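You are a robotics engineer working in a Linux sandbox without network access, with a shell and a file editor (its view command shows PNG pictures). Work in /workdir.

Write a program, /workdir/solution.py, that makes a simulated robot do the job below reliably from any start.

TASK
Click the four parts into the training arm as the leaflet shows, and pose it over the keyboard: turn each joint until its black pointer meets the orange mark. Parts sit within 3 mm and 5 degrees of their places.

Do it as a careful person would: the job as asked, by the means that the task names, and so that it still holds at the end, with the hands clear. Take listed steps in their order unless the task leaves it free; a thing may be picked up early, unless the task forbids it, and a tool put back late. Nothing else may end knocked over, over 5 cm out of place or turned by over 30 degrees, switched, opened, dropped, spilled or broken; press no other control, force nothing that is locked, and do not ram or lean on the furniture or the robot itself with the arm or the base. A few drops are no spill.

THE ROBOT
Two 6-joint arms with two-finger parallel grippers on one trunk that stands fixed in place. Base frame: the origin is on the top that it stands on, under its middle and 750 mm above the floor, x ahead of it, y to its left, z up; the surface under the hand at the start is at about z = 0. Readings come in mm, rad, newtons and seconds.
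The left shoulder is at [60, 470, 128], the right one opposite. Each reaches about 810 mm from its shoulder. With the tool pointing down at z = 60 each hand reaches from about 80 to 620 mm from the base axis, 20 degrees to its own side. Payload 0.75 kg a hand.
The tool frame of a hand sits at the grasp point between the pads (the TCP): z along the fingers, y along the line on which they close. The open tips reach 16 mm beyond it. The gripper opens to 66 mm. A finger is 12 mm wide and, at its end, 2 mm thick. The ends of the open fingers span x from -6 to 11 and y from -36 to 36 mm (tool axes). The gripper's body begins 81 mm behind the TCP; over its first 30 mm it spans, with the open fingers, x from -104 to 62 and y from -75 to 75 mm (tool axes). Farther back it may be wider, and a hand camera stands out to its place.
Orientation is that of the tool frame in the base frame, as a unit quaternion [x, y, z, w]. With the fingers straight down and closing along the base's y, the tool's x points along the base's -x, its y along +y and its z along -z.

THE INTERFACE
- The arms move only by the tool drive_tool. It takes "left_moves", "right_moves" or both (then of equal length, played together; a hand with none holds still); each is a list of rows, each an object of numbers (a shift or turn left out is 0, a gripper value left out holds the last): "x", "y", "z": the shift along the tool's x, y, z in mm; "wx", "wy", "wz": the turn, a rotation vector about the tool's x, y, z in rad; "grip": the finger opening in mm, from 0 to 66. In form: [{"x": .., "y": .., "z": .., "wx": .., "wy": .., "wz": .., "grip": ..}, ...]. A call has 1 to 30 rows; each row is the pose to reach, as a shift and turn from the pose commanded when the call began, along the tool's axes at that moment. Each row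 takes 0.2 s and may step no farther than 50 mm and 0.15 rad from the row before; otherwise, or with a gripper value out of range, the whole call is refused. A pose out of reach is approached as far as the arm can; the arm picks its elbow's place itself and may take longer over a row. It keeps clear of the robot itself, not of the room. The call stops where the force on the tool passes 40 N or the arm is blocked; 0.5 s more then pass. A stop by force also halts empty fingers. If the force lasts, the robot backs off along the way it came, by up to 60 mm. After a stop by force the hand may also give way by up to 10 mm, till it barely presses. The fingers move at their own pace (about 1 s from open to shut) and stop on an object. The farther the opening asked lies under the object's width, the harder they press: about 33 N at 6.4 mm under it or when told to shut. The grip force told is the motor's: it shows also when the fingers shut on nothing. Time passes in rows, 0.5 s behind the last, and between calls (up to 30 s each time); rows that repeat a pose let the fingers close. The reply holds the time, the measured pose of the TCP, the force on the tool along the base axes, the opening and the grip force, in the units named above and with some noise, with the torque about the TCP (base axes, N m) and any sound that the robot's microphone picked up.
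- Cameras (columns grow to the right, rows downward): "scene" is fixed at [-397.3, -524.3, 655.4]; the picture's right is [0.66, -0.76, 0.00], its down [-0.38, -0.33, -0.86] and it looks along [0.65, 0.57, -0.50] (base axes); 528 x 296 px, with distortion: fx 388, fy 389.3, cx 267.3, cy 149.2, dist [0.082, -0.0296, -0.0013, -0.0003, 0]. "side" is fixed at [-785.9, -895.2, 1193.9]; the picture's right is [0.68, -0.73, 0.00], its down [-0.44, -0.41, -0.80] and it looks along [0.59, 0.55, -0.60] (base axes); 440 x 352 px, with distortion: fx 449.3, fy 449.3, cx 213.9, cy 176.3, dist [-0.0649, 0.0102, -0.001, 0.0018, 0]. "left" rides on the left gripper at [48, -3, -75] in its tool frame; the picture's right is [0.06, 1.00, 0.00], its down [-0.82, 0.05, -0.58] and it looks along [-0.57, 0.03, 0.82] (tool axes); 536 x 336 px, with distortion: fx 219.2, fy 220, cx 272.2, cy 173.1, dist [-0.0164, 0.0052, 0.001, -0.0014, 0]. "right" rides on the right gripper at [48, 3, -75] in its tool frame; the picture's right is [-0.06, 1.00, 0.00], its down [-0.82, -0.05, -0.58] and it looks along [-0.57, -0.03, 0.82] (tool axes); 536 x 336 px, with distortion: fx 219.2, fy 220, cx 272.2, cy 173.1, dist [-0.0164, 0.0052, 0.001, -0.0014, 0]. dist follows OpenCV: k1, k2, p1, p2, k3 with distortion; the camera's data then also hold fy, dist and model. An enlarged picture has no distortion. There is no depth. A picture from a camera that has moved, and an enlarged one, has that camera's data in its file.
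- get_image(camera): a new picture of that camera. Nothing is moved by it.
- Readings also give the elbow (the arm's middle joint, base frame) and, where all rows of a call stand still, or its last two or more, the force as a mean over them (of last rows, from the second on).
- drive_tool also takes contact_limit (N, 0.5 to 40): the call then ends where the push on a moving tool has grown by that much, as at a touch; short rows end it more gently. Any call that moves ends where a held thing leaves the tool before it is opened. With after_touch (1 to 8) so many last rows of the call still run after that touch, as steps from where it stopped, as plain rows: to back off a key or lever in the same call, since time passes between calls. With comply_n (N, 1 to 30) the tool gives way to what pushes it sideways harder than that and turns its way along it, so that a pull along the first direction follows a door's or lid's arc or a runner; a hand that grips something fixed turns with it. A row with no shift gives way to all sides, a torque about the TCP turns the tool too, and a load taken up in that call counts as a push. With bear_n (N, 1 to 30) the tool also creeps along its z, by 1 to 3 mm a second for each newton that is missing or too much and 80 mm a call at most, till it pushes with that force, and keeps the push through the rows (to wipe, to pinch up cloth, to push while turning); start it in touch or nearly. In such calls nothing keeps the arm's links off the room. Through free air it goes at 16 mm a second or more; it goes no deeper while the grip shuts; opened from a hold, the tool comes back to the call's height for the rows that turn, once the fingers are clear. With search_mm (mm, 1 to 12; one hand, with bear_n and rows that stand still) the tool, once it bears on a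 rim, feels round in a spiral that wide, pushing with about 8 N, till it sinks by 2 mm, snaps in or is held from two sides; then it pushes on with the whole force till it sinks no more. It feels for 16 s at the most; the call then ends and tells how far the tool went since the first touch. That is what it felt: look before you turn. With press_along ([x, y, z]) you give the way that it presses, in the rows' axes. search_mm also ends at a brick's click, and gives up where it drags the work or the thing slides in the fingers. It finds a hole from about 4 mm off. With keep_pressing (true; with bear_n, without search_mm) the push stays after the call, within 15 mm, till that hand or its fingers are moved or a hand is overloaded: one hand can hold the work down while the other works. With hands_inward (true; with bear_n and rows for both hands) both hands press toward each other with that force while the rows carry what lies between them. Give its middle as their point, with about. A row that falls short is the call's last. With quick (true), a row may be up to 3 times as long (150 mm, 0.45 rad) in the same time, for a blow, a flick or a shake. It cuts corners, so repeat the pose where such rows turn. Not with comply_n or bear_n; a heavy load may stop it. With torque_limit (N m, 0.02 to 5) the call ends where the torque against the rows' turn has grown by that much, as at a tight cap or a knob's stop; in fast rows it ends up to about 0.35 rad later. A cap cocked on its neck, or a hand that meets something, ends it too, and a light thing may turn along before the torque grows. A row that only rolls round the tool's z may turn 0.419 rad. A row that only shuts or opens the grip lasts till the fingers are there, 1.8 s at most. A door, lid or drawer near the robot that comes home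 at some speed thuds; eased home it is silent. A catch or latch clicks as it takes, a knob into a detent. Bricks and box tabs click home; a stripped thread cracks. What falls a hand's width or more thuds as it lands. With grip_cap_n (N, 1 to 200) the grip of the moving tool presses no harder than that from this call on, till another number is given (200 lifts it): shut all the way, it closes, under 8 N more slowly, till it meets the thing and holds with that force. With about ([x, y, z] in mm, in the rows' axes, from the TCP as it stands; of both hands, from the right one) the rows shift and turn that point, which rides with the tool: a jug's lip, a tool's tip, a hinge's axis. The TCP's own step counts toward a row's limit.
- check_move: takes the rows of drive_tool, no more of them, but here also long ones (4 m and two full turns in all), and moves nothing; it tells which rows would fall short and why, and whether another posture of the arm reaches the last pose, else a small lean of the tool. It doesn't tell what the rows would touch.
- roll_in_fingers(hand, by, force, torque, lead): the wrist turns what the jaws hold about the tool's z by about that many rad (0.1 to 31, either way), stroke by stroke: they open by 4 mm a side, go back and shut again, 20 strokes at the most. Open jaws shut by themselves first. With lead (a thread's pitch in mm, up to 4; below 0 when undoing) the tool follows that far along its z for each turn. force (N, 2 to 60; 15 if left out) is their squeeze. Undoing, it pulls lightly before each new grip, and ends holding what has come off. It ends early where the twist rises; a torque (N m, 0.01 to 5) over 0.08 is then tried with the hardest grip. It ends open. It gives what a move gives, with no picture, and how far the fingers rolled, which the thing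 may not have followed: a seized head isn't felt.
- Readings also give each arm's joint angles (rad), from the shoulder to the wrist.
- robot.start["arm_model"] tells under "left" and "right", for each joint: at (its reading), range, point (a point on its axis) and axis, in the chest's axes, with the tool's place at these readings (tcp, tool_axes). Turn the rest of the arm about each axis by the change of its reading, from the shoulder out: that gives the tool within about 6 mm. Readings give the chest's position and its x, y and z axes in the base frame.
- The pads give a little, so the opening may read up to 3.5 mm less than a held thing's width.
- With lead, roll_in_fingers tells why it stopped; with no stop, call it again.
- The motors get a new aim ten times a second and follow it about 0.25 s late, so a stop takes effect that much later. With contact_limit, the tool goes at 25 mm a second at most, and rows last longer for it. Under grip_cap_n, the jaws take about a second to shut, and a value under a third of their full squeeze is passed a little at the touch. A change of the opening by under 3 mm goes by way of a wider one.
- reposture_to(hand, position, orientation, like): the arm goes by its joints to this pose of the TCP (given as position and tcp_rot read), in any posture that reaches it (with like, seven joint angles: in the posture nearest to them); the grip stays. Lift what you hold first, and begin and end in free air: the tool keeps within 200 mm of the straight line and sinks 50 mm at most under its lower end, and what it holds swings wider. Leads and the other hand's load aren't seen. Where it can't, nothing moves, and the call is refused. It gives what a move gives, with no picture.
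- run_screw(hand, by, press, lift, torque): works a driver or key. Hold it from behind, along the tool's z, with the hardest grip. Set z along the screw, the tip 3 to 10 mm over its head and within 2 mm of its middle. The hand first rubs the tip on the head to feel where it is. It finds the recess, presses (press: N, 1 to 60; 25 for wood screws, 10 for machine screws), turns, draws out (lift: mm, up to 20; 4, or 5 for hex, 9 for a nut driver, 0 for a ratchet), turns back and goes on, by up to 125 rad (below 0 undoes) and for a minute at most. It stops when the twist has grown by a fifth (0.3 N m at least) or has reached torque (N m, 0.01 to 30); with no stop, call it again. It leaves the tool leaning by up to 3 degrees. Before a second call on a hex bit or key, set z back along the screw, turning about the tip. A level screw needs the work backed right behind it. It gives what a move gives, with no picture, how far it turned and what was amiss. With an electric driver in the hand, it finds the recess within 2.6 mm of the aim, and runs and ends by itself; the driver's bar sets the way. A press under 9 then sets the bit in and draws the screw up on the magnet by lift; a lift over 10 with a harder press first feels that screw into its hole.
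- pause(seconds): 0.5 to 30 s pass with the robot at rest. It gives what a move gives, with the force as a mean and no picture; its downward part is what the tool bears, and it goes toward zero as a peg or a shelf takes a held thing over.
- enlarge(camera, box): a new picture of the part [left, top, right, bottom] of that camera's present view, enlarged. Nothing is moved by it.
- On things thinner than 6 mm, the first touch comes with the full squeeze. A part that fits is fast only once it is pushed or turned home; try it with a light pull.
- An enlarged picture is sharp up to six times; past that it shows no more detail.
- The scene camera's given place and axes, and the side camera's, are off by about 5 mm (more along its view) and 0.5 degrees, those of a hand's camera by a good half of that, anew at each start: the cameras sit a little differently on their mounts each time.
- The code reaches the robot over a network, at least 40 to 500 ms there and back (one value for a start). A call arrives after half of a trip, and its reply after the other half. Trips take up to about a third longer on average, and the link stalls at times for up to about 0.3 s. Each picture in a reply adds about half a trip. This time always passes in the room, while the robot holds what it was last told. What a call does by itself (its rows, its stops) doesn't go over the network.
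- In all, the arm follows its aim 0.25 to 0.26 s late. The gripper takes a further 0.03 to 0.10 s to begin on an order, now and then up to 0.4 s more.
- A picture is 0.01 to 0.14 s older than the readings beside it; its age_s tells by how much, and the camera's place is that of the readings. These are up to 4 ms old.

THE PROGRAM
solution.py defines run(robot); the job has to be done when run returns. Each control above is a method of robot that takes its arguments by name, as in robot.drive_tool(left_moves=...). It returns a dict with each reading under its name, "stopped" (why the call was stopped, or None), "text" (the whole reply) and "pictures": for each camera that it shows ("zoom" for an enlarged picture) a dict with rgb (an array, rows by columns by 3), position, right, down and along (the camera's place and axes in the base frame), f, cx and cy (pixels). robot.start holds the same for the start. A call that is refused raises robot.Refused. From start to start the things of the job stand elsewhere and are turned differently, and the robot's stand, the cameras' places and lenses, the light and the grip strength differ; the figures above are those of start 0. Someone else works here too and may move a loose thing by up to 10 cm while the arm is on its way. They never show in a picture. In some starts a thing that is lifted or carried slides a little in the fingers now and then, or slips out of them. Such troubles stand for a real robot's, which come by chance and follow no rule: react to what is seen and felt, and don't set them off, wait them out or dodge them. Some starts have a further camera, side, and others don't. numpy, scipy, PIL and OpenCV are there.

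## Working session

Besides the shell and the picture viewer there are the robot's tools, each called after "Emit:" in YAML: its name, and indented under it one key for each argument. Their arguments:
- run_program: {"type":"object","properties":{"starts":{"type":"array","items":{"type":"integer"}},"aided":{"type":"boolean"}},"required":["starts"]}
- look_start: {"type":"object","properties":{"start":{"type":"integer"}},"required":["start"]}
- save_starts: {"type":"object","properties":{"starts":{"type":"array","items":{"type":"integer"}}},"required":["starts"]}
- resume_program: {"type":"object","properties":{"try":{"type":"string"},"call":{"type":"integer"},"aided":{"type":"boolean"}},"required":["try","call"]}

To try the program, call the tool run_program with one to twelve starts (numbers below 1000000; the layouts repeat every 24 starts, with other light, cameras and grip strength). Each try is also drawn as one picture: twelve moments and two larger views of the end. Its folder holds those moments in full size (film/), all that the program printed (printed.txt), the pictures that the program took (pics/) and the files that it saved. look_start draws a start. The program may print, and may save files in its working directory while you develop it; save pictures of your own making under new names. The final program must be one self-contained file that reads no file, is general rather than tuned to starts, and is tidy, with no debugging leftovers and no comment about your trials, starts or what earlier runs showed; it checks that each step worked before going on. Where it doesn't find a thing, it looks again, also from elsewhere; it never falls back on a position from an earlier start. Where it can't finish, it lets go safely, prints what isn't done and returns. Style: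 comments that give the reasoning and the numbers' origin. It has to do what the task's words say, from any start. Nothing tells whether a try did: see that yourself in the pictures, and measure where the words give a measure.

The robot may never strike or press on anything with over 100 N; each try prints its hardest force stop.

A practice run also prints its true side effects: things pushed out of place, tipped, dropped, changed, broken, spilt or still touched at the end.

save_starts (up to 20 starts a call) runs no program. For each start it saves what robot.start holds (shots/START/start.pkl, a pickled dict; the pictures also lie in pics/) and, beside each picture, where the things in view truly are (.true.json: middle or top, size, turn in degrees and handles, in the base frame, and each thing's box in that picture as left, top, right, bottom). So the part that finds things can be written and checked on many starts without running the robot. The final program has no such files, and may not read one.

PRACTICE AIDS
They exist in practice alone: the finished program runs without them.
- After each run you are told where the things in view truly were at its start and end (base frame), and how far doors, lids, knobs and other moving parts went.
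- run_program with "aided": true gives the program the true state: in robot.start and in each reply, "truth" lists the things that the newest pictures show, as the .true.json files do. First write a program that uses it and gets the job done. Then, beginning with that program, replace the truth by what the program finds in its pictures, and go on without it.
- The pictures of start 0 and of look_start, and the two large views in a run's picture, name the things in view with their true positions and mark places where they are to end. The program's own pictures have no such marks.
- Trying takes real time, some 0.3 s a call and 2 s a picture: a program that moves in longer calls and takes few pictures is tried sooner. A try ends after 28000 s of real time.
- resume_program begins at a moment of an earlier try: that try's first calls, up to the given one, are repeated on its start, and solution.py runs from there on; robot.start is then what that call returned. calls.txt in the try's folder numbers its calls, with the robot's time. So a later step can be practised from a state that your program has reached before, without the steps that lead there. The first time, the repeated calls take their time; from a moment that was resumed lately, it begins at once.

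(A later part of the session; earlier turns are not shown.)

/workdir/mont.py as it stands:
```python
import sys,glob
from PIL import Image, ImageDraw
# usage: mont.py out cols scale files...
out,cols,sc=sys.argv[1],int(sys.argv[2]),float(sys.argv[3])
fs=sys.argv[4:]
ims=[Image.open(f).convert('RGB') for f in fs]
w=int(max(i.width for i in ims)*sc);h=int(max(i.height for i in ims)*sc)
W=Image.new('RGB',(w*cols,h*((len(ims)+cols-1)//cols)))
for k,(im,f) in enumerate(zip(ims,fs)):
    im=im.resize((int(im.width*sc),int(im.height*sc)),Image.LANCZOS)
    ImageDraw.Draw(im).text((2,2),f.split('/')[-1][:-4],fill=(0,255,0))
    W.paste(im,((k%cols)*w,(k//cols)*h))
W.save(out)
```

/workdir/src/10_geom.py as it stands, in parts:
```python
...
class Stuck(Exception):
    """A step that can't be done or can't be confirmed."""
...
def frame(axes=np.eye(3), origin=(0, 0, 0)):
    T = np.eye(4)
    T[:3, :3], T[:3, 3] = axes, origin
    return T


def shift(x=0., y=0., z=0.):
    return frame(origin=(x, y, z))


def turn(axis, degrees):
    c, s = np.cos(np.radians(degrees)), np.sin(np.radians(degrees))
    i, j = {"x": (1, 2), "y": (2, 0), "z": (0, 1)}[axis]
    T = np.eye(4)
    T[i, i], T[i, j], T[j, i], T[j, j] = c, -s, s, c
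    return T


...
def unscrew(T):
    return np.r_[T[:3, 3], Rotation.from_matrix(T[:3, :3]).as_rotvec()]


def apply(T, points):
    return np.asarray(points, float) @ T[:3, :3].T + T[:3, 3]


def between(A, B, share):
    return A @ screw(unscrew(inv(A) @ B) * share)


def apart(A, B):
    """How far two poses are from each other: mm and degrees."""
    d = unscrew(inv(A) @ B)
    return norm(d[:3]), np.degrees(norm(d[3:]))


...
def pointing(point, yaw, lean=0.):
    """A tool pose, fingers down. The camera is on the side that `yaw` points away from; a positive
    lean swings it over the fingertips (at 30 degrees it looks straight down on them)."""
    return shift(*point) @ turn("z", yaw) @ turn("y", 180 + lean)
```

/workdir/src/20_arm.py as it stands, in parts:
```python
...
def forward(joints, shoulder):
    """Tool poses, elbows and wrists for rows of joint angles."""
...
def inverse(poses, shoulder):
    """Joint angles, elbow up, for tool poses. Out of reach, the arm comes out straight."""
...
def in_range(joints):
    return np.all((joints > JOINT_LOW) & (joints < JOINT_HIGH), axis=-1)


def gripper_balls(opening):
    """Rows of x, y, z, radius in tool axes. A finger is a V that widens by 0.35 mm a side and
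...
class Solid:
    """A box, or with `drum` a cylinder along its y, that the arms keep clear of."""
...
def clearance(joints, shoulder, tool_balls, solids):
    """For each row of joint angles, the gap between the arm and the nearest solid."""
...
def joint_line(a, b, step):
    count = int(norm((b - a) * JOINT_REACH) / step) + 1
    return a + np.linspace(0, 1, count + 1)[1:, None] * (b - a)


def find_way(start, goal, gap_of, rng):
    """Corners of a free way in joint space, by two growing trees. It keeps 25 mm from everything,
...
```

```bash
cd /workdir; cat > src/30_things.py <<'E'


# ---------------------------------------------------------------------------------------------
# The kit, measured in enlarged pictures. The plate's frame lies on the desk under the plate's
# middle, with x toward the keyboard; a part's frame lies under its foot.
# ---------------------------------------------------------------------------------------------

PLATE_HALF, PLATE_TOP = 75., 26.
TURRET_AT = 22.                         # the turret's axis, ahead of the plate's middle
SHOULDER_HEIGHT, UPPER_LINK, FORE_LINK = 100., 130., 120.
DRUM_RADIUS, DRUM_HALF = 25., 17.
JOINTS = ("turret", "shoulder", "elbow", "wrist")


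def link_frames(plate, angles):
    """Frames of turret, upper link, fore link and end piece: y along the joint, x along the link."""
    turret = plate @ shift(TURRET_AT) @ turn("z", angles[0])
    upper = turret @ shift(z=SHOULDER_HEIGHT) @ turn("y", angles[1] - 90)
    fore = upper @ shift(UPPER_LINK) @ turn("y", angles[2] + 90)
    return turret, upper, fore, fore @ shift(FORE_LINK) @ turn("y", angles[3])


def training_arm_solids(plate, angles):
    turret, upper, fore, end = link_frames(plate, angles)
    solids = [Solid("plate", plate, (-75, -75, 0), (75, 75, PLATE_TOP)),
              Solid("turret", turret @ turn("x", 90), (-32, 26, -32), (32, 42, 32), drum=True),
              Solid("turret", turret, (-15, -15, 40), (15, 15, 80))]
    for name, link, length, half in (("upper link", upper, 110, 15), ("fore link", fore, 100, 13),
                                     ("end piece", end, 97, 10)):
        solids += [Solid(name, link, (-25, -23, -25), (25, 23, 25), drum=True),
                   Solid(name, link, (0, -23, -half - 1), (38, 23, half + 1)),
                   Solid(name, link, (38, -15, -half), (length, 15, half))]
    return solids


def furniture_solids(plate):
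    """Room left for what else is on this bench, from the plate, and for the robot's own mast."""
    base = np.eye(4)
    return [Solid("desk", base, (-900, -1500, -100), (1500, 1500, 0)),
            Solid("keyboard", plate, (275, -240, 0), (440, 240, 34)),
            Solid("monitor", plate, (400, -260, 0), (600, 260, 520)),
            Solid("computer", plate, (195, -490, 0), (600, -360, 350)),
            Solid("mouse", plate @ shift(125, -265) @ turn("z", -8), (-58, -32, 0), (58, 32, 39)),
            Solid("leaflet", plate @ shift(95, -495, 115) @ turn("y", -54), (-145, -185, -8), (145, 185, 22)),
            Solid("leaflet", plate, (95, -680, 0), (185, -313, 115)),
            Solid("fans", plate, (130, 300, 0), (300, 450, 130)),
            Solid("mast", base @ turn("x", 90), (-50, 0, -50), (50, 110, 50), drum=True),
            Solid("mast", base @ turn("y", -14), (-28, -28, 100), (28, 50, 700))]
E
cat > src/50_hand.py <<'E'


# ---------------------------------------------------------------------------------------------
# Moving a hand. Poses are true ones: the joints' readings, put right by their offsets.
# ---------------------------------------------------------------------------------------------

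ROW_KEYS = ("x", "y", "z", "wx", "wy", "wz")


class Hand:
    def __init__(self, robot, name):
        self.robot, self.name = robot, name
        start = robot.start
        self.shoulder = np.add(start["arm_model"][name]["point"][1], start["chest position"])
        self.offsets = np.zeros(6)
        self.load = np.zeros((0, 4))        # balls round what it holds, in tool axes
        self.note(start)

    def note(self, reply):
        self.read = frame(Rotation.from_quat(reply[self.name + "_tcp_rot"]).as_matrix(),
                          reply[self.name + "_position"])
        self.opening = reply[self.name + "_grip_width"]
        self.force = np.array(reply[self.name + "_ft_force"])
        self.reply = reply
        return reply

    @property
    def joints(self):
        return inverse(self.read, self.shoulder)[0] + self.offsets

    @property
    def pose(self):
        return forward(self.joints, self.shoulder)[0][0]

    def gaps(self, joints, solids, opening=None):
        balls = np.r_[gripper_balls(self.opening if opening is None else opening), self.load]
        return clearance(joints, self.shoulder, balls, solids)

    def drive(self, joints, grip=None, **options):
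        """One call through rows of true joint angles. The rows count from the present reading, so
        what the command is ahead of the soft arm stays as it is."""
        rows = []
        for T in forward(np.asarray(joints) - self.offsets, self.shoulder)[0]:
            rows.append(dict(zip(ROW_KEYS, map(float, unscrew(inv(self.read) @ T)))))
            if grip is not None:
                rows[-1]["grip"] = float(grip)
        return self.note(self.robot.drive_tool(**{self.name + "_moves": rows}, **options))

    def follow(self, corners, grip=None):
        """Along a way in joint space, in calls that turn the tool by less than half a turn."""
        rows = [corners[0]]
        for corner in corners[1:]:
            for q in joint_line(rows[-1], corner, 4):
                mm, degrees = apart(*forward([rows[-1], q], self.shoulder)[0])
                if mm > 30 or degrees > 5.5:
                    rows.append(q)
            rows.append(corner)
        for first in range(1, len(rows), 18):
            if self.drive(rows[first:first + 18], grip)["stopped"]:
                raise Stuck("the %s arm met something on its way" % self.name)

    def line(self, goal, step=20., grip=None, rest=0, **options):
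        """Straight to a pose, `step` mm a row, then `rest` rows that stand still."""
        start = self.pose
        mm, degrees = apart(start, goal)
        count = min(int(max(mm / step, degrees / 5)) + 1, 30 - rest)
        poses = [between(start, goal, (k + 1) / count) for k in range(count)] + [goal] * rest
        return self.drive(inverse(poses, self.shoulder), grip, **options)

    def fingers(self, opening, **options):
        return self.note(self.robot.drive_tool(**{self.name + "_moves": [{"grip": float(opening)}] * 2}, **options))
E
cat > dev.py <<'E'

import pickle
from PIL import Image
np.set_printoptions(precision=1,suppress=True,linewidth=170)
def say(h,tag='',goal=None):
    r=h.reply; T=h.pose
    e='' if goal is None else 'err %s %s'%(np.round(T[:3,3]-goal[:3,3],2),np.degrees(Rotation.from_matrix(T[:3,:3]@goal[:3,:3].T).as_rotvec()))
    extra=[l for l in r['text'].split('\n') if not l.startswith(('left','right','chest','time_s','stops so'))]
    print('%s t%.1f'%(tag,r['time_s']),T[:3,3],e,'F',h.force,'M',r[h.name+'_moment'],'g',h.opening,r[h.name+'_grasp_force'],' | '.join(extra))
def tr(r,*names):
    print('    TRUE',*['%s %s %s;'%(t['name'].split()[-1],t['centre'] if 'now' not in t else '',[t[k] for k in ('yaw','tilt','now') if k in t]) for t in r.get('truth') or [] if any(n in t['name'] for n in names)])
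def snap(robot,cam,name,X=None,z=1,h=None):
    P=robot.start['pictures'][cam]; C=frame(np.c_[P['right'],P['down'],P['along']],P['position'])
    if h is not None:
        S=robot.start; C=h.pose@inv(frame(Rotation.from_quat(S[cam+'_tcp_rot']).as_matrix(),S[cam+'_position']))@C
    H,W=P['rgb'].shape[:2]; a,b=W/z/2,H/z/2; u,v=W/2,H/2
    if X is not None:
        d=apply(inv(C),X); u,v=P['cx']+P['f']*d[0]/d[2],P['cy']+P['f']*d[1]/d[2]
    u=np.clip(u,a,W-a); v=np.clip(v,b,H-b)
    r=robot.enlarge(camera=cam,box=[float(k) for k in (u-a,v-b,u+a,v+b)]); p=dict(r['pictures']['zoom'])
    p['truth']=r.get('truth'); p['cam']=cam
    if h is not None: p['read']=h.read; p['pose']=h.pose; p['opening']=h.opening
    Image.fromarray(p['rgb']).save(name+'.png'); pickle.dump(p,open(name+'.pkl','wb'))
    return r
RNG=np.random.default_rng(0)
def travel(h,T,solids,grip=None):
    g=inverse(T,h.shoulder)[0]
    assert in_range(g),g
    way=find_way(h.joints,g,lambda q:h.gaps(q,solids),RNG)
    assert way is not None
    h.follow(way,grip); h.line(T)
E
cat > e2.py <<'E'
def run(robot):
    L,R=Hand(robot,'left'),Hand(robot,'right')
    L.offsets=np.radians([0.38,0.06,0.65,-0.46,0.5,-0.41])
    W=shift(170-.18,210+1.84,0)
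    sol=training_arm_solids(W,[90,0,45,-45])+furniture_solids(W)+[Solid('rack',shift(207,50),(-125,-35,0),(125,35,20)),Solid('sty',shift(307,53),(-8,-8,0),(8,8,106))]
    travel(R,pointing((170,-400,300),0),sol); say(R)
    B=shift(152-.18,-51+1.84)@turn('z',-7)
    G=B@pointing((0,0,26),-90,25)@shift(0,0,-8)
    for y in (-90,90):
        Gc=B@pointing((0,0,26),y,25)@shift(0,0,-8); q=inverse(Gc,L.shoulder); print(y,q,L.gaps(q,sol))
    travel(L,shift(z=60)@G,sol); say(L,'above',shift(z=60)@G)
    for k in range(3):
        L.note(robot.pause(seconds=.5)); say(L,'pause',shift(z=60)@G)
    snap(robot,'left','b0',B[:3,3],1.5,L)
    L.line(G); say(L,'down',G); L.line(G); say(L,'down',G)
    snap(robot,'left','b1',B[:3,3],1.5,L)
    L.fingers(0); say(L,'shut',G); tr(snap(robot,'left','b2',B[:3,3],1.5,L),'battery')
    snap(robot,'scene','b3',B[:3,3]+[0,0,30],6)
    L.line(shift(z=50)@G); say(L,'up'); tr(snap(robot,'left','b4',None,1.5,L),'battery')
    held=inv(G)@B
    L.load=np.array([[0,y,15,22] for y in (-10,10)])
    P=W@shift(-50.5,36.2,26)@turn('z',-90)
    H=shift(z=8)@P@inv(held); print(H, inverse(H,L.shoulder))
    travel(L,shift(z=30)@H,sol); say(L,'hover',shift(z=30)@H)
    tr(snap(robot,'left','b5',None,1,L),'battery')
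    for k in range(6):
        L.line(H); say(L,'servo',H)
    for d in ([1,0,0],[0,1,0],[-1,-1,0]):
        for k in range(3):
            L.line(shift(*d)@H); say(L,'servo%s'%d,shift(*d)@H)
    tr(snap(robot,'left','b6',None,1,L),'battery')
    snap(robot,'scene','b7',P[:3,3]+[0,0,30],6)
    print('\n'*3000)
E
cat > mk.sh <<'E'
#!/bin/bash
cd /workdir; cat src/*.py dev.py $1 > solution.py
E
chmod +x mk.sh; ./mk.sh e2.py
```

```text
(no output)
```

Emit:
run_program:
  starts: [0]
  aided: true

```text
start 0: the program crashed; ended at 6 s after 2 calls; force stops 0; side effects: none; picture: runs/010_start0/film.png
truly, at the start (base frame, mm): battery pack middle [152.0, -51.0, 18.0], turned -7.0 degrees; radio receiver middle [282.0, 144.0, 25.0], turned 177.0 degrees; signal lamp middle [366.0, 90.0, 16.0], turned 40.0 degrees; stylus middle [307.0, 53.0, 63.0], turned 2.0 degrees; usb stick middle [372.0, -192.0, 154.0], turned -177.0 degrees; training arm elbow middle [192.0, 274.0, 166.0], turned to 45.0 degrees (shut -75.0, open 45.0); training arm wrist middle [192.0, 348.0, 145.0], turned to -45.0 degrees (shut -75.0, open 75.0); training arm shoulder middle [192.0, 210.0, 196.0], turned to 0.0 degrees (shut -30.0, open 75.0); left mouse button middle [322.0, -44.0, 23.0], slid to -0.0 (shut 0.0, open 1.0); scroll wheel middle [325.0, -59.0, 22.0], turned to -0.0 degrees (shut 0.0, open 360.0); right mouse button middle [318.0, -73.0, 23.0], slid to -0.0 (shut 0.0, open 1.0); disc tray middle [451.0, -214.0, 262.0], slid to 0.0 (shut 0.0, open 130.0); mouse middle [295.0, -55.0, 18.0], turned -98.0 degrees; keypad point key middle [469.0, 21.0, 20.0], slid to -0.0 (shut 0.0, open 4.0); keypad enter key middle [479.0, 2.0, 21.0], slid to -0.0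 (shut 0.0, open 4.0); keypad zero key middle [468.0, 49.0, 20.0], slid to -0.0 (shut 0.0, open 4.0)
truly, at the end (base frame, mm): battery pack middle [152.0, -51.0, 18.0], turned -7.0 degrees; radio receiver middle [282.0, 144.0, 25.0], turned 177.0 degrees; signal lamp middle [366.0, 90.0, 16.0], turned 40.0 degrees; stylus middle [307.0, 53.0, 63.0], turned 2.0 degrees; training arm elbow middle [192.0, 274.0, 166.0], turned to 45.0 degrees (shut -75.0, open 45.0); training arm wrist middle [192.0, 348.0, 145.0], turned to -45.0 degrees (shut -75.0, open 75.0); training arm shoulder middle [192.0, 210.0, 196.0], turned to 0.0 degrees (shut -30.0, open 75.0); training arm turret middle [192.0, 210.0, 68.0], turned to 90.0 degrees (shut -45.0, open 135.0); training arm leaflet middle [265.0, -285.0, 115.0], turned -90.0 degrees; eject button middle [388.0, -222.0, 255.0], slid to -0.0 (shut 0.0, open 1.0); left alt key middle [461.0, 356.0, 20.0], slid to -0.0 (shut 0.0, open 4.0); space key middle [462.0, 290.0, 20.0], slid to -0.0 (shut 0.0, open 4.0); left system key middle [460.0, 380.0, 20.0], slid to -0.0 (shut 0.0, open 4.0); letter c key middle [481.0, 331.0, 22.0], slid to -0.0 (shut 0.0, open 4.0); letter v key middle [481.0, 311.0, 22.0], slid to -0.0 (shut 0.0, open 4.0); letter x key middle [480.0, 350.0, 22.0], slid to -0.0 (shut 0.0, open 4.0)
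truly, parts that move: training arm elbow turns from -75 (shut) to 45 (open) degrees: 45 at the start, 45 to 45 on the way, 45 at the end; training arm wrist turns from -75 (shut) to 75 (open) degrees: -45 at the start, -45 to -45 on the way, -45 at the end; training arm shoulder turns from -30 (shut) to 75 (open) degrees: 0 at the start, 0 to 0 on the way, 0 at the end; left mouse button slides from 0 (shut) to 1 (open) mm: -0 at the start, -0 to -0 on the way, -0 at the end; scroll wheel turns from 0 (shut) to 360 (open) degrees: -0 at the start, -0 to -0 on the way, -0 at the end; right mouse button slides from 0 (shut) to 1 (open) mm: -0 at the start, -0 to -0 on the way, -0 at the end; disc tray slides from 0 (shut) to 130 (open) mm: 0 at the start, 0 to 0 on the way, 0 at the end; keypad point key slides from 0 (shut) to 4 (open) mm: -0 at the start, -0 to -0 on the way, -0 at the end
 t5.7 [ 168.7 -401.4  298.1]  F [-1.   0.  -0.8] M [0.07, -0.02, -0.05] g 66.2 0.1 
-90 [[-1.4  1.2  0.2  0.1  2.1  0.3]] [2.]
90 [[-1.3  0.5  1.7 -0.3  0.6 -2.6]] [17.6]
Traceback (most recent call last):
  File "solution.py", line 361, in run
    travel(L,shift(z=60)@G,sol); say(L,'above',shift(z=60)@G)
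    ~~~~~~^^^^^^^^^^^^^^^^^^^^^
  File "solution.py", line 347, in travel
    assert in_range(g),g
           ~~~~~~~~^^^
AssertionError: [-1.4  1.1  0.2  0.1  2.2  0.3]
```

```bash
cd /workdir; sed -i 's/G=B@pointing((0,0,26),-90,25)/G=B@pointing((0,0,26),90,25)/; s/26)@turn(.z.,-90)/26)@turn("z",90)/' e2.py; ./mk.sh e2.py; cat > last.sh <<'E'
#!/bin/bash
ls -d /workdir/runs/* | tail -${1:-1} | head -1
E
chmod +x last.sh
```

```text
(no output)
```

Emit:
run_program:
  starts: [0]
  aided: true

```text
start 0: the program crashed; ended at 26 s after 18 calls; force stops 0; side effects: none; picture: runs/011_start0/film.png
truly, at the start (base frame, mm): battery pack middle [152.0, -51.0, 18.0], turned -7.0 degrees; radio receiver middle [282.0, 144.0, 25.0], turned 177.0 degrees; signal lamp middle [366.0, 90.0, 16.0], turned 40.0 degrees; stylus middle [307.0, 53.0, 63.0], turned 2.0 degrees; usb stick middle [372.0, -192.0, 154.0], turned -177.0 degrees; training arm elbow middle [192.0, 274.0, 166.0], turned to 45.0 degrees (shut -75.0, open 45.0); training arm wrist middle [192.0, 348.0, 145.0], turned to -45.0 degrees (shut -75.0, open 75.0); training arm shoulder middle [192.0, 210.0, 196.0], turned to 0.0 degrees (shut -30.0, open 75.0); left mouse button middle [322.0, -44.0, 23.0], slid to -0.0 (shut 0.0, open 1.0); scroll wheel middle [325.0, -59.0, 22.0], turned to -0.0 degrees (shut 0.0, open 360.0); right mouse button middle [318.0, -73.0, 23.0], slid to -0.0 (shut 0.0, open 1.0); disc tray middle [451.0, -214.0, 262.0], slid to 0.0 (shut 0.0, open 130.0); mouse middle [295.0, -55.0, 18.0], turned -98.0 degrees; keypad point key middle [469.0, 21.0, 20.0], slid to -0.0 (shut 0.0, open 4.0); keypad enter key middle [479.0, 2.0, 21.0], slid to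 -0.0 (shut 0.0, open 4.0); keypad zero key middle [468.0, 49.0, 20.0], slid to -0.0 (shut 0.0, open 4.0)
truly, at the end (base frame, mm): battery pack middle [160.0, -48.0, 18.0], turned 9.0 degrees; radio receiver middle [282.0, 144.0, 25.0], turned 177.0 degrees; signal lamp middle [366.0, 90.0, 16.0], turned 40.0 degrees; stylus middle [307.0, 53.0, 63.0], turned 2.0 degrees; arm kit rack middle [207.0, 50.0, 40.0], turned 2.0 degrees; mouse middle [295.0, -55.0, 18.0], turned -98.0 degrees; left mouse button middle [322.0, -44.0, 23.0], slid to -0.0 (shut 0.0, open 1.0); training arm turret middle [192.0, 210.0, 68.0], turned to 90.0 degrees (shut -45.0, open 135.0); training arm middle [170.0, 210.0, 13.0], turned -90.0 degrees; training arm leaflet middle [265.0, -285.0, 115.0], turned -90.0 degrees; training arm shoulder middle [192.0, 210.0, 196.0], turned to 0.0 degrees (shut -30.0, open 75.0); eject button middle [388.0, -222.0, 255.0], slid to -0.0 (shut 0.0, open 1.0); keypad point key middle [469.0, 21.0, 20.0], slid to -0.0 (shut 0.0, open 4.0); keypad zero key middle [468.0, 49.0, 20.0], slid to -0.0 (shut 0.0, open 4.0); training arm elbow middle [192.0, 274.0, 166.0], turned to 45.0 degrees (shut -75.0, open 45.0); keypad enter key middle [479.0, 2.0, 21.0], slid to -0.0 (shut 0.0, open 4.0)
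truly, parts that move: training arm elbow turns from -75 (shut) to 45 (open) degrees: 45 at the start, 45 to 45 on the way, 45 at the end; training arm wrist turns from -75 (shut) to 75 (open) degrees: -45 at the start, -45 to -45 on the way, -45 at the end; training arm shoulder turns from -30 (shut) to 75 (open) degrees: 0 at the start, 0 to 0 on the way, 0 at the end; left mouse button slides from 0 (shut) to 1 (open) mm: -0 at the start, -0 to -0 on the way, -0 at the end; scroll wheel turns from 0 (shut) to 360 (open) degrees: -0 at the start, -0 to -0 on the way, -0 at the end; right mouse button slides from 0 (shut) to 1 (open) mm: -0 at the start, -0 to -0 on the way, -0 at the end; disc tray slides from 0 (shut) to 130 (open) mm: 0 at the start, 0 to 0 on the way, 0 at the end; keypad point key slides from 0 (shut) to 4 (open) mm: -0 at the start, -0 to -0 on the way, -0 at the end
 t5.7 [ 168.2 -401.9  298. ]  F [-0.6 -0.6 -0.9] M [0.07, -0.01, -0.03] g 66.2 0.1 
-90 [[-1.4  1.2  0.2  0.1  2.1  0.3]] [2.]
90 [[-1.3  0.5  1.7 -0.3  0.6 -2.6]] [17.6]
above t12.6 [151.  -45.7  92.7] err [-1.2  0.1 -0.5] [0.2 0.3 0.2] F [-0.8  0.5  0.8] M [-0.02, -0.02, 0.02] g 65.8 0.3 
pause t13.9 [151.  -45.6  92.5] err [-1.2  0.2 -0.7] [0.4 0.3 0.2] F [-0.7  0.7  0.3] M [0.01, -0.06, 0.01] g 65.8 0.0 
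pause t15.2 [151.  -45.6  92.4] err [-1.2  0.2 -0.8] [0.4 0.3 0.2] F [-0.2  1.9  1.1] M [-0.05, 0.0, -0.01] g 65.8 0.1 
pause t16.4 [150.9 -45.5  92.2] err [-1.3  0.3 -1. ] [0.4 0.3 0.2] F [-0.5  0.4  0.6] M [0.0, -0.03, -0.01] g 65.8 0.1 
down t18.4 [150.3 -47.2  34.5] err [-1.9 -1.4  1.3] [-0.1  0.3 -0.1] F [-0.2 -0.4  0.7] M [0.03, 0.0, 0.01] g 65.8 0.1 
down t19.4 [151.7 -45.1  31.3] err [-0.5  0.7 -1.9] [ 0.1 -0.3  0.1] F [-0.5 -1.1  0.1] M [0.05, 0.05, -0.04] g 65.8 0.0 
shut t21.5 [151.8 -44.9  31. ] err [-0.4  0.9 -2.2] [ 0.1 -0.3  0.1] F [-1.1  0.2  2.9] M [0.08, 0.05, -0.03] g 49.2 32.6 
    TRUE pack [155.0, -51.0, 18.0] [-7.0, 0];
up t24.1 [151.1 -40.6  67.1]  F [ 0.3 -0.5 -2.5] M [0.0, -0.04, -0.03] g 50.4 0.7 
    TRUE pack [160.0, -48.0, 19.0] [9.0, 3];
[[  0.9  -0.    0.4 115.9]
 [ -0.   -1.   -0.  248. ]
 [  0.4   0.   -0.9  67.3]
 [  0.    0.    0.    1. ]] [[-1.7 -0.2  2.5  0.5  1.   1.1]]
Traceback (most recent call last):
  File "solution.py", line 374, in run
    travel(L,shift(z=30)@H,sol); say(L,'hover',shift(z=30)@H)
    ~~~~~~^^^^^^^^^^^^^^^^^^^^^
  File "solution.py", line 350, in travel
    h.follow(way,grip); h.line(T)
    ~~~~~~~~^^^^^^^^^^
  File "solution.py", line 308, in follow
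    raise Stuck("the %s arm met something on its way" % self.name)
<run_path>.Stuck: the left arm met something on its way
```

```bash
cd /workdir; d=$(./last.sh); grep . $d/printed.txt; tail -5 $d/calls.txt | cut -c1-200; python3 mont.py v/a.png 3 1 $d/b[0-7].png
```

```text
 t5.7 [ 168.2 -401.9  298. ]  F [-0.6 -0.6 -0.9] M [0.07, -0.01, -0.03] g 66.2 0.1 
-90 [[-1.4  1.2  0.2  0.1  2.1  0.3]] [2.]
90 [[-1.3  0.5  1.7 -0.3  0.6 -2.6]] [17.6]
above t12.6 [151.  -45.7  92.7] err [-1.2  0.1 -0.5] [0.2 0.3 0.2] F [-0.8  0.5  0.8] M [-0.02, -0.02, 0.02] g 65.8 0.3 
pause t13.9 [151.  -45.6  92.5] err [-1.2  0.2 -0.7] [0.4 0.3 0.2] F [-0.7  0.7  0.3] M [0.01, -0.06, 0.01] g 65.8 0.0 
pause t15.2 [151.  -45.6  92.4] err [-1.2  0.2 -0.8] [0.4 0.3 0.2] F [-0.2  1.9  1.1] M [-0.05, 0.0, -0.01] g 65.8 0.1 
pause t16.4 [150.9 -45.5  92.2] err [-1.3  0.3 -1. ] [0.4 0.3 0.2] F [-0.5  0.4  0.6] M [0.0, -0.03, -0.01] g 65.8 0.1 
down t18.4 [150.3 -47.2  34.5] err [-1.9 -1.4  1.3] [-0.1  0.3 -0.1] F [-0.2 -0.4  0.7] M [0.03, 0.0, 0.01] g 65.8 0.1 
down t19.4 [151.7 -45.1  31.3] err [-0.5  0.7 -1.9] [ 0.1 -0.3  0.1] F [-0.5 -1.1  0.1] M [0.05, 0.05, -0.04] g 65.8 0.0 
shut t21.5 [151.8 -44.9  31. ] err [-0.4  0.9 -2.2] [ 0.1 -0.3  0.1] F [-1.1  0.2  2.9] M [0.08, 0.05, -0.03] g 49.2 32.6 
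    TRUE pack [155.0, -51.0, 18.0] [-7.0, 0];
up t24.1 [151.1 -40.6  67.1]  F [ 0.3 -0.5 -2.5] M [0.0, -0.04, -0.03] g 50.4 0.7 
    TRUE pack [160.0, -48.0, 19.0] [9.0, 3];
[[  0.9  -0.    0.4 115.9]
 [ -0.   -1.   -0.  248. ]
 [  0.4   0.   -0.9  67.3]
 [  0.    0.    0.    1. ]] [[-1.7 -0.2  2.5  0.5  1.   1.1]]
Traceback (most recent call last):
  File "solution.py", line 374, in run
    travel(L,shift(z=30)@H,sol); say(L,'hover',shift(z=30)@H)
    ~~~~~~^^^^^^^^^^^^^^^^^^^^^
  File "solution.py", line 350, in travel
    h.follow(way,grip); h.line(T)
    ~~~~~~~~^^^^^^^^^^
  File "solution.py", line 308, in follow
    raise Stuck("the %s arm met something on its way" % self.name)
<run_path>.Stuck: the left arm met something on its way
14 21.8 s enlarge
15 22.4 s enlarge
16 24.1 s drive_tool
17 24.4 s enlarge
18 25.8 s drive_tool
```

View /workdir/v/a.png

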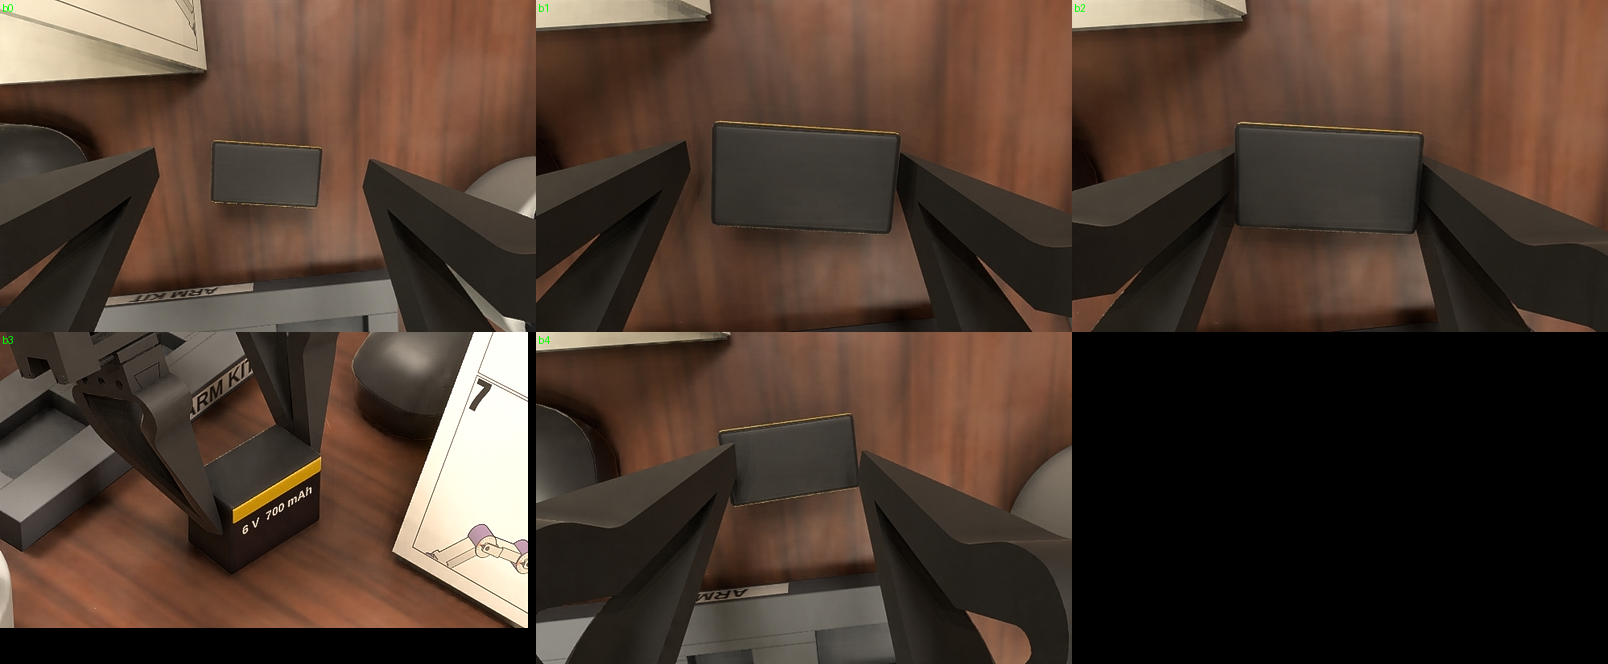

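```bash
cd /workdir; cat > e3.py <<'E'
def run(robot):
    L,R=Hand(robot,'left'),Hand(robot,'right')
    L.offsets=np.radians([0.38,0.06,0.65,-0.46,0.5,-0.41])
    W=shift(170-.18,210+1.84,0)
    sol=training_arm_solids(W,[90,0,45,-45])+furniture_solids(W)+[Solid('rack',shift(207,50),(-125,-35,0),(125,35,20)),Solid('sty',shift(307,53),(-8,-8,0),(8,8,106))]
    travel(R,pointing((170,-400,300),0),sol)
    for attempt in range(3):
        t=[t for t in robot.get_image(camera='scene')['truth'] if t['name']=='battery pack'][0]
        B=shift(t['centre'][0]+2.5,t['centre'][1]+1.84)@turn('z',t['yaw'])
        G=B@pointing((0,0,22),90,25)@shift(0,0,-10)
        travel(L,shift(z=60)@G,sol,grip=66)
        L.line(G); L.line(G); say(L,'down',G)
        L.fingers(0); say(L,'shut',G)
        r=L.line(shift(z=50)@G,step=10); say(L,'up',shift(z=50)@G); print(r['stopped'])
        if attempt==0: print(r['text'])
        for k in range(2):
            r=L.note(robot.pause(seconds=.5)); say(L,'pause')
        if L.reply['left_grasp_force']>10 and L.opening>40: break
    tr(snap(robot,'left','b4',None,1.5,L),'battery')
    held=inv(G)@B
    L.load=np.array([[0,y,15,22] for y in (-10,10)])
    P=W@shift(-50.5,36.2,26)@turn('z',90)
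    H=shift(z=8)@P@inv(held)
    travel(L,shift(z=30)@H,sol); say(L,'hover',shift(z=30)@H)
    tr(snap(robot,'left','b5',None,1,L),'battery')
    for k in range(5):
        L.line(H); say(L,'servo',H)
    for d in ([1,0,0],[0,1,0],[-1,-1,0]):
        for k in range(3):
            L.line(shift(*d)@H); say(L,'servo%s'%d,shift(*d)@H)
    tr(snap(robot,'left','b6',None,1,L),'battery')
    snap(robot,'scene','b7',P[:3,3]+[0,0,30],6)
    print('\n'*3000)
E
./mk.sh e3.py
```

```text
(no output)
```

Emit:
run_program:
  starts: [0]
  aided: true

```text
start 0: the program ran to its end; ended at 50 s after 34 calls; force stops 0; side effects: arm battery is still touched; picture: runs/012_start0/film.png
truly, at the start (base frame, mm): battery pack middle [152.0, -51.0, 18.0], turned -7.0 degrees; radio receiver middle [282.0, 144.0, 25.0], turned 177.0 degrees; signal lamp middle [366.0, 90.0, 16.0], turned 40.0 degrees; stylus middle [307.0, 53.0, 63.0], turned 2.0 degrees; usb stick middle [372.0, -192.0, 154.0], turned -177.0 degrees; training arm elbow middle [192.0, 274.0, 166.0], turned to 45.0 degrees (shut -75.0, open 45.0); training arm wrist middle [192.0, 348.0, 145.0], turned to -45.0 degrees (shut -75.0, open 75.0); training arm shoulder middle [192.0, 210.0, 196.0], turned to 0.0 degrees (shut -30.0, open 75.0); left mouse button middle [322.0, -44.0, 23.0], slid to -0.0 (shut 0.0, open 1.0); scroll wheel middle [325.0, -59.0, 22.0], turned to -0.0 degrees (shut 0.0, open 360.0); right mouse button middle [318.0, -73.0, 23.0], slid to -0.0 (shut 0.0, open 1.0); disc tray middle [451.0, -214.0, 262.0], slid to 0.0 (shut 0.0, open 130.0); mouse middle [295.0, -55.0, 18.0], turned -98.0 degrees; keypad point key middle [469.0, 21.0, 20.0], slid to -0.0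 (shut 0.0, open 4.0); keypad enter key middle [479.0, 2.0, 21.0], slid to -0.0 (shut 0.0, open 4.0); keypad zero key middle [468.0, 49.0, 20.0], slid to -0.0 (shut 0.0, open 4.0)
truly, at the end (base frame, mm): battery pack middle [124.0, 246.0, 47.0], turned 90.0 degrees; radio receiver middle [282.0, 144.0, 25.0], turned 177.0 degrees; signal lamp middle [366.0, 90.0, 16.0], turned 40.0 degrees; stylus middle [307.0, 53.0, 63.0], turned 2.0 degrees; training arm turret middle [192.0, 210.0, 68.0], turned to 90.0 degrees (shut -45.0, open 135.0); training arm middle [170.0, 210.0, 13.0], turned -90.0 degrees; training arm elbow middle [192.0, 274.0, 166.0], turned to 45.0 degrees (shut -75.0, open 45.0); training arm wrist middle [192.0, 348.0, 145.0], turned to -45.0 degrees (shut -75.0, open 75.0); training arm shoulder middle [192.0, 210.0, 196.0], turned to 0.1 degrees (shut -30.0, open 75.0); arm kit rack middle [207.0, 50.0, 40.0], turned 2.0 degrees; training arm leaflet middle [265.0, -285.0, 115.0], turned -90.0 degrees; eject button middle [388.0, -222.0, 255.0], slid to -0.0 (shut 0.0, open 1.0); fan lead middle [285.0, 512.0, 20.0]; fan lead middle [328.0, 488.0, 19.0]; usb stick middle [330.0, -441.0, 8.0], turned -22.0 degrees; fan lead middle [324.0, 506.0, 6.0]
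truly, parts that move: training arm elbow turns from -75 (shut) to 45 (open) degrees: 45 at the start, 45 to 45 on the way, 45 at the end; training arm wrist turns from -75 (shut) to 75 (open) degrees: -45 at the start, -45 to -45 on the way, -45 at the end; training arm shoulder turns from -30 (shut) to 75 (open) degrees: 0 at the start, 0 to 0.1 on the way, 0.1 at the end; left mouse button slides from 0 (shut) to 1 (open) mm: -0 at the start, -0 to -0 on the way, -0 at the end; scroll wheel turns from 0 (shut) to 360 (open) degrees: -0 at the start, -0 to -0 on the way, -0 at the end; right mouse button slides from 0 (shut) to 1 (open) mm: -0 at the start, -0 to -0 on the way, -0 at the end; disc tray slides from 0 (shut) to 130 (open) mm: 0 at the start, 0 to 0 on the way, 0 at the end; keypad point key slides from 0 (shut) to 4 (open) mm: -0 at the start, -0 to -0 on the way, -0 at the end
```

```bash
cd /workdir; d=$(./last.sh); grep . $d/printed.txt | grep -v '^right_\|^chest'; python3 mont.py v/a.png 2 1.3 $d/b[0-7].png
```

```text
down t15.6 [155.2 -44.8  31.8] err [0.1 0.2 0.7] [-0.1 -0.  -0. ] F [-0.6  0.7  1. ] M [0.03, -0.01, 0.01] g 65.8 0.0 
shut t17.2 [155.1 -45.   31.6] err [ 0.1 -0.   0.5] [-0.4  0.2 -0.2] F [0.5 0.  3.9] M [0.13, 0.09, -0.05] g 49.2 32.7 
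up t18.9 [155.5 -38.9  62.8] err [  0.5   6.1 -18.3] [ 2.1  0.4 -0.2] F [ 0.1 -0.8 -3.1] M [-0.04, 0.0, 0.01] g 49.2 32.6 
None
time_s: 18.9
left_position: [154.6, -44.2, 67.6]
left_tcp_rot: [-0.641, 0.739, -0.138, -0.154]
left_ft_force: [0.1, -0.8, -3.1]
left_moment: [-0.04, 0.0, 0.01]
left_grip_width: 49.2
left_grasp_force: 32.6
left_joint angles: [1.333, 0.414, 0.0, 1.599, 0.215, 0.747, 2.634]
left_elbow: [100.6, 296.7, 378.7]
left joints allow a turn about the tool's z of: [5.585, -0.349]
pause t20.2 [155.5 -38.9  63.5]  F [-0.3  0.  -3.7] M [-0.01, -0.01, -0.01] g 49.2 32.7 
pause t21.5 [155.6 -39.1  63.9]  F [ 0.5 -0.7 -3.3] M [-0.01, -0.02, 0.0] g 49.2 32.5 
    TRUE pack [158.0, -46.0, 50.0] [-7.0, 2];
hover t34.2 [114.7 248.6  96.6] err [-0.4  0.5  1.5] [-0.4 -0.2 -0.3] F [1.3 1.6 0.9] M [0.05, 0.0, -0.01] g 49.2 32.8 
    TRUE pack [123.0, 248.0, 83.0] [90.0, 1];
servo t35.9 [113.9 246.2  66.9] err [-1.2 -1.9  1.9] [ 0.2  0.2 -0.6] F [-0.6  0.   0.6] M [0.04, 0.03, 0.01] g 49.2 32.9 
servo t36.9 [115.2 247.8  64.1] err [ 0.1 -0.2 -1. ] [ 0.  -0.2 -0.3] F [-0.6  0.4  1. ] M [0.08, 0.01, 0.02] g 49.2 32.5 
servo t37.9 [115.4 247.6  63.9] err [ 0.3 -0.4 -1.2] [-0.1 -0.2 -0.3] F [-0.8 -0.7 -0.4] M [0.05, -0.01, -0.06] g 49.2 32.8 
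servo t38.9 [116.1 250.9  63.3] err [ 1.   2.9 -1.7] [0.4 0.1 0.6] F [-0.3 -0.9 -1.1] M [-0.04, 0.03, -0.01] g 49.2 32.7 
servo t39.8 [115.8 250.9  63.4] err [ 0.8  2.9 -1.6] [0.4 0.2 0.5] F [ 0.6 -1.3 -2.4] M [-0.01, -0.02, 0.08] g 49.2 33.1 
servo[1, 0, 0] t40.8 [116.  248.9  64.5] err [-0.1  0.9 -0.6] [ 0.2 -0.   0.1] F [-0.6 -0.6 -2.3] M [0.0, 0.02, 0.04] g 49.2 32.5 
servo[1, 0, 0] t41.8 [116.  248.6  64.8] err [-0.1  0.6 -0.3] [ 0.2 -0.   0.1] F [ 0.8  0.  -2.1] M [-0.05, 0.04, 0.06] g 49.2 33.2 
servo[1, 0, 0] t42.9 [116.8 247.2  65.9] err [ 0.7 -0.8  0.9] [ 0.  -0.1 -0.2] F [-0.1 -0.1 -1.1] M [0.07, 0.01, 0.0] g 49.2 32.8 
servo[0, 1, 0] t43.8 [114.4 246.3  66.3] err [-0.7 -2.8  1.3] [-0.3 -0.1 -0.2] F [-0.1 -2.4 -1.2] M [0.02, 0.06, -0.04] g 49.2 32.8 
servo[0, 1, 0] t44.9 [114.  247.2  65.8] err [-1.1 -1.9  0.8] [-0.6  0.1 -0.2] F [-1.3 -2.3 -1. ] M [0.01, 0.0, 0.03] g 49.2 32.6 
servo[0, 1, 0] t45.8 [114.4 248.3  65.8] err [-0.7 -0.8  0.8] [-0.3  0.1 -0.2] F [-0.8 -0.2 -1.3] M [-0.02, 0.03, 0.0] g 49.2 32.1 
servo[-1, -1, 0] t46.9 [114.7 250.7  65.4] err [0.6 3.7 0.3] [0.2 0.1 0.1] F [ 0.   0.6 -1.1] M [-0.05, -0.03, -0.02] g 49.2 32.5 
servo[-1, -1, 0] t47.9 [115.1 249.3  63.9] err [ 1.   2.3 -1.1] [ 0.6 -0.   0.2] F [ 0.2  1.9 -0.2] M [0.06, 0.03, 0.02] g 49.2 33.0 
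servo[-1, -1, 0] t48.8 [115.2 246.6  64.8] err [ 1.1 -0.4 -0.3] [ 0.1 -0.1  0.1] F [ 0.8  1.1 -0.3] M [0.04, 0.04, 0.04] g 49.2 32.9 
    TRUE pack [124.0, 246.0, 47.0] [90.0, 2];
```

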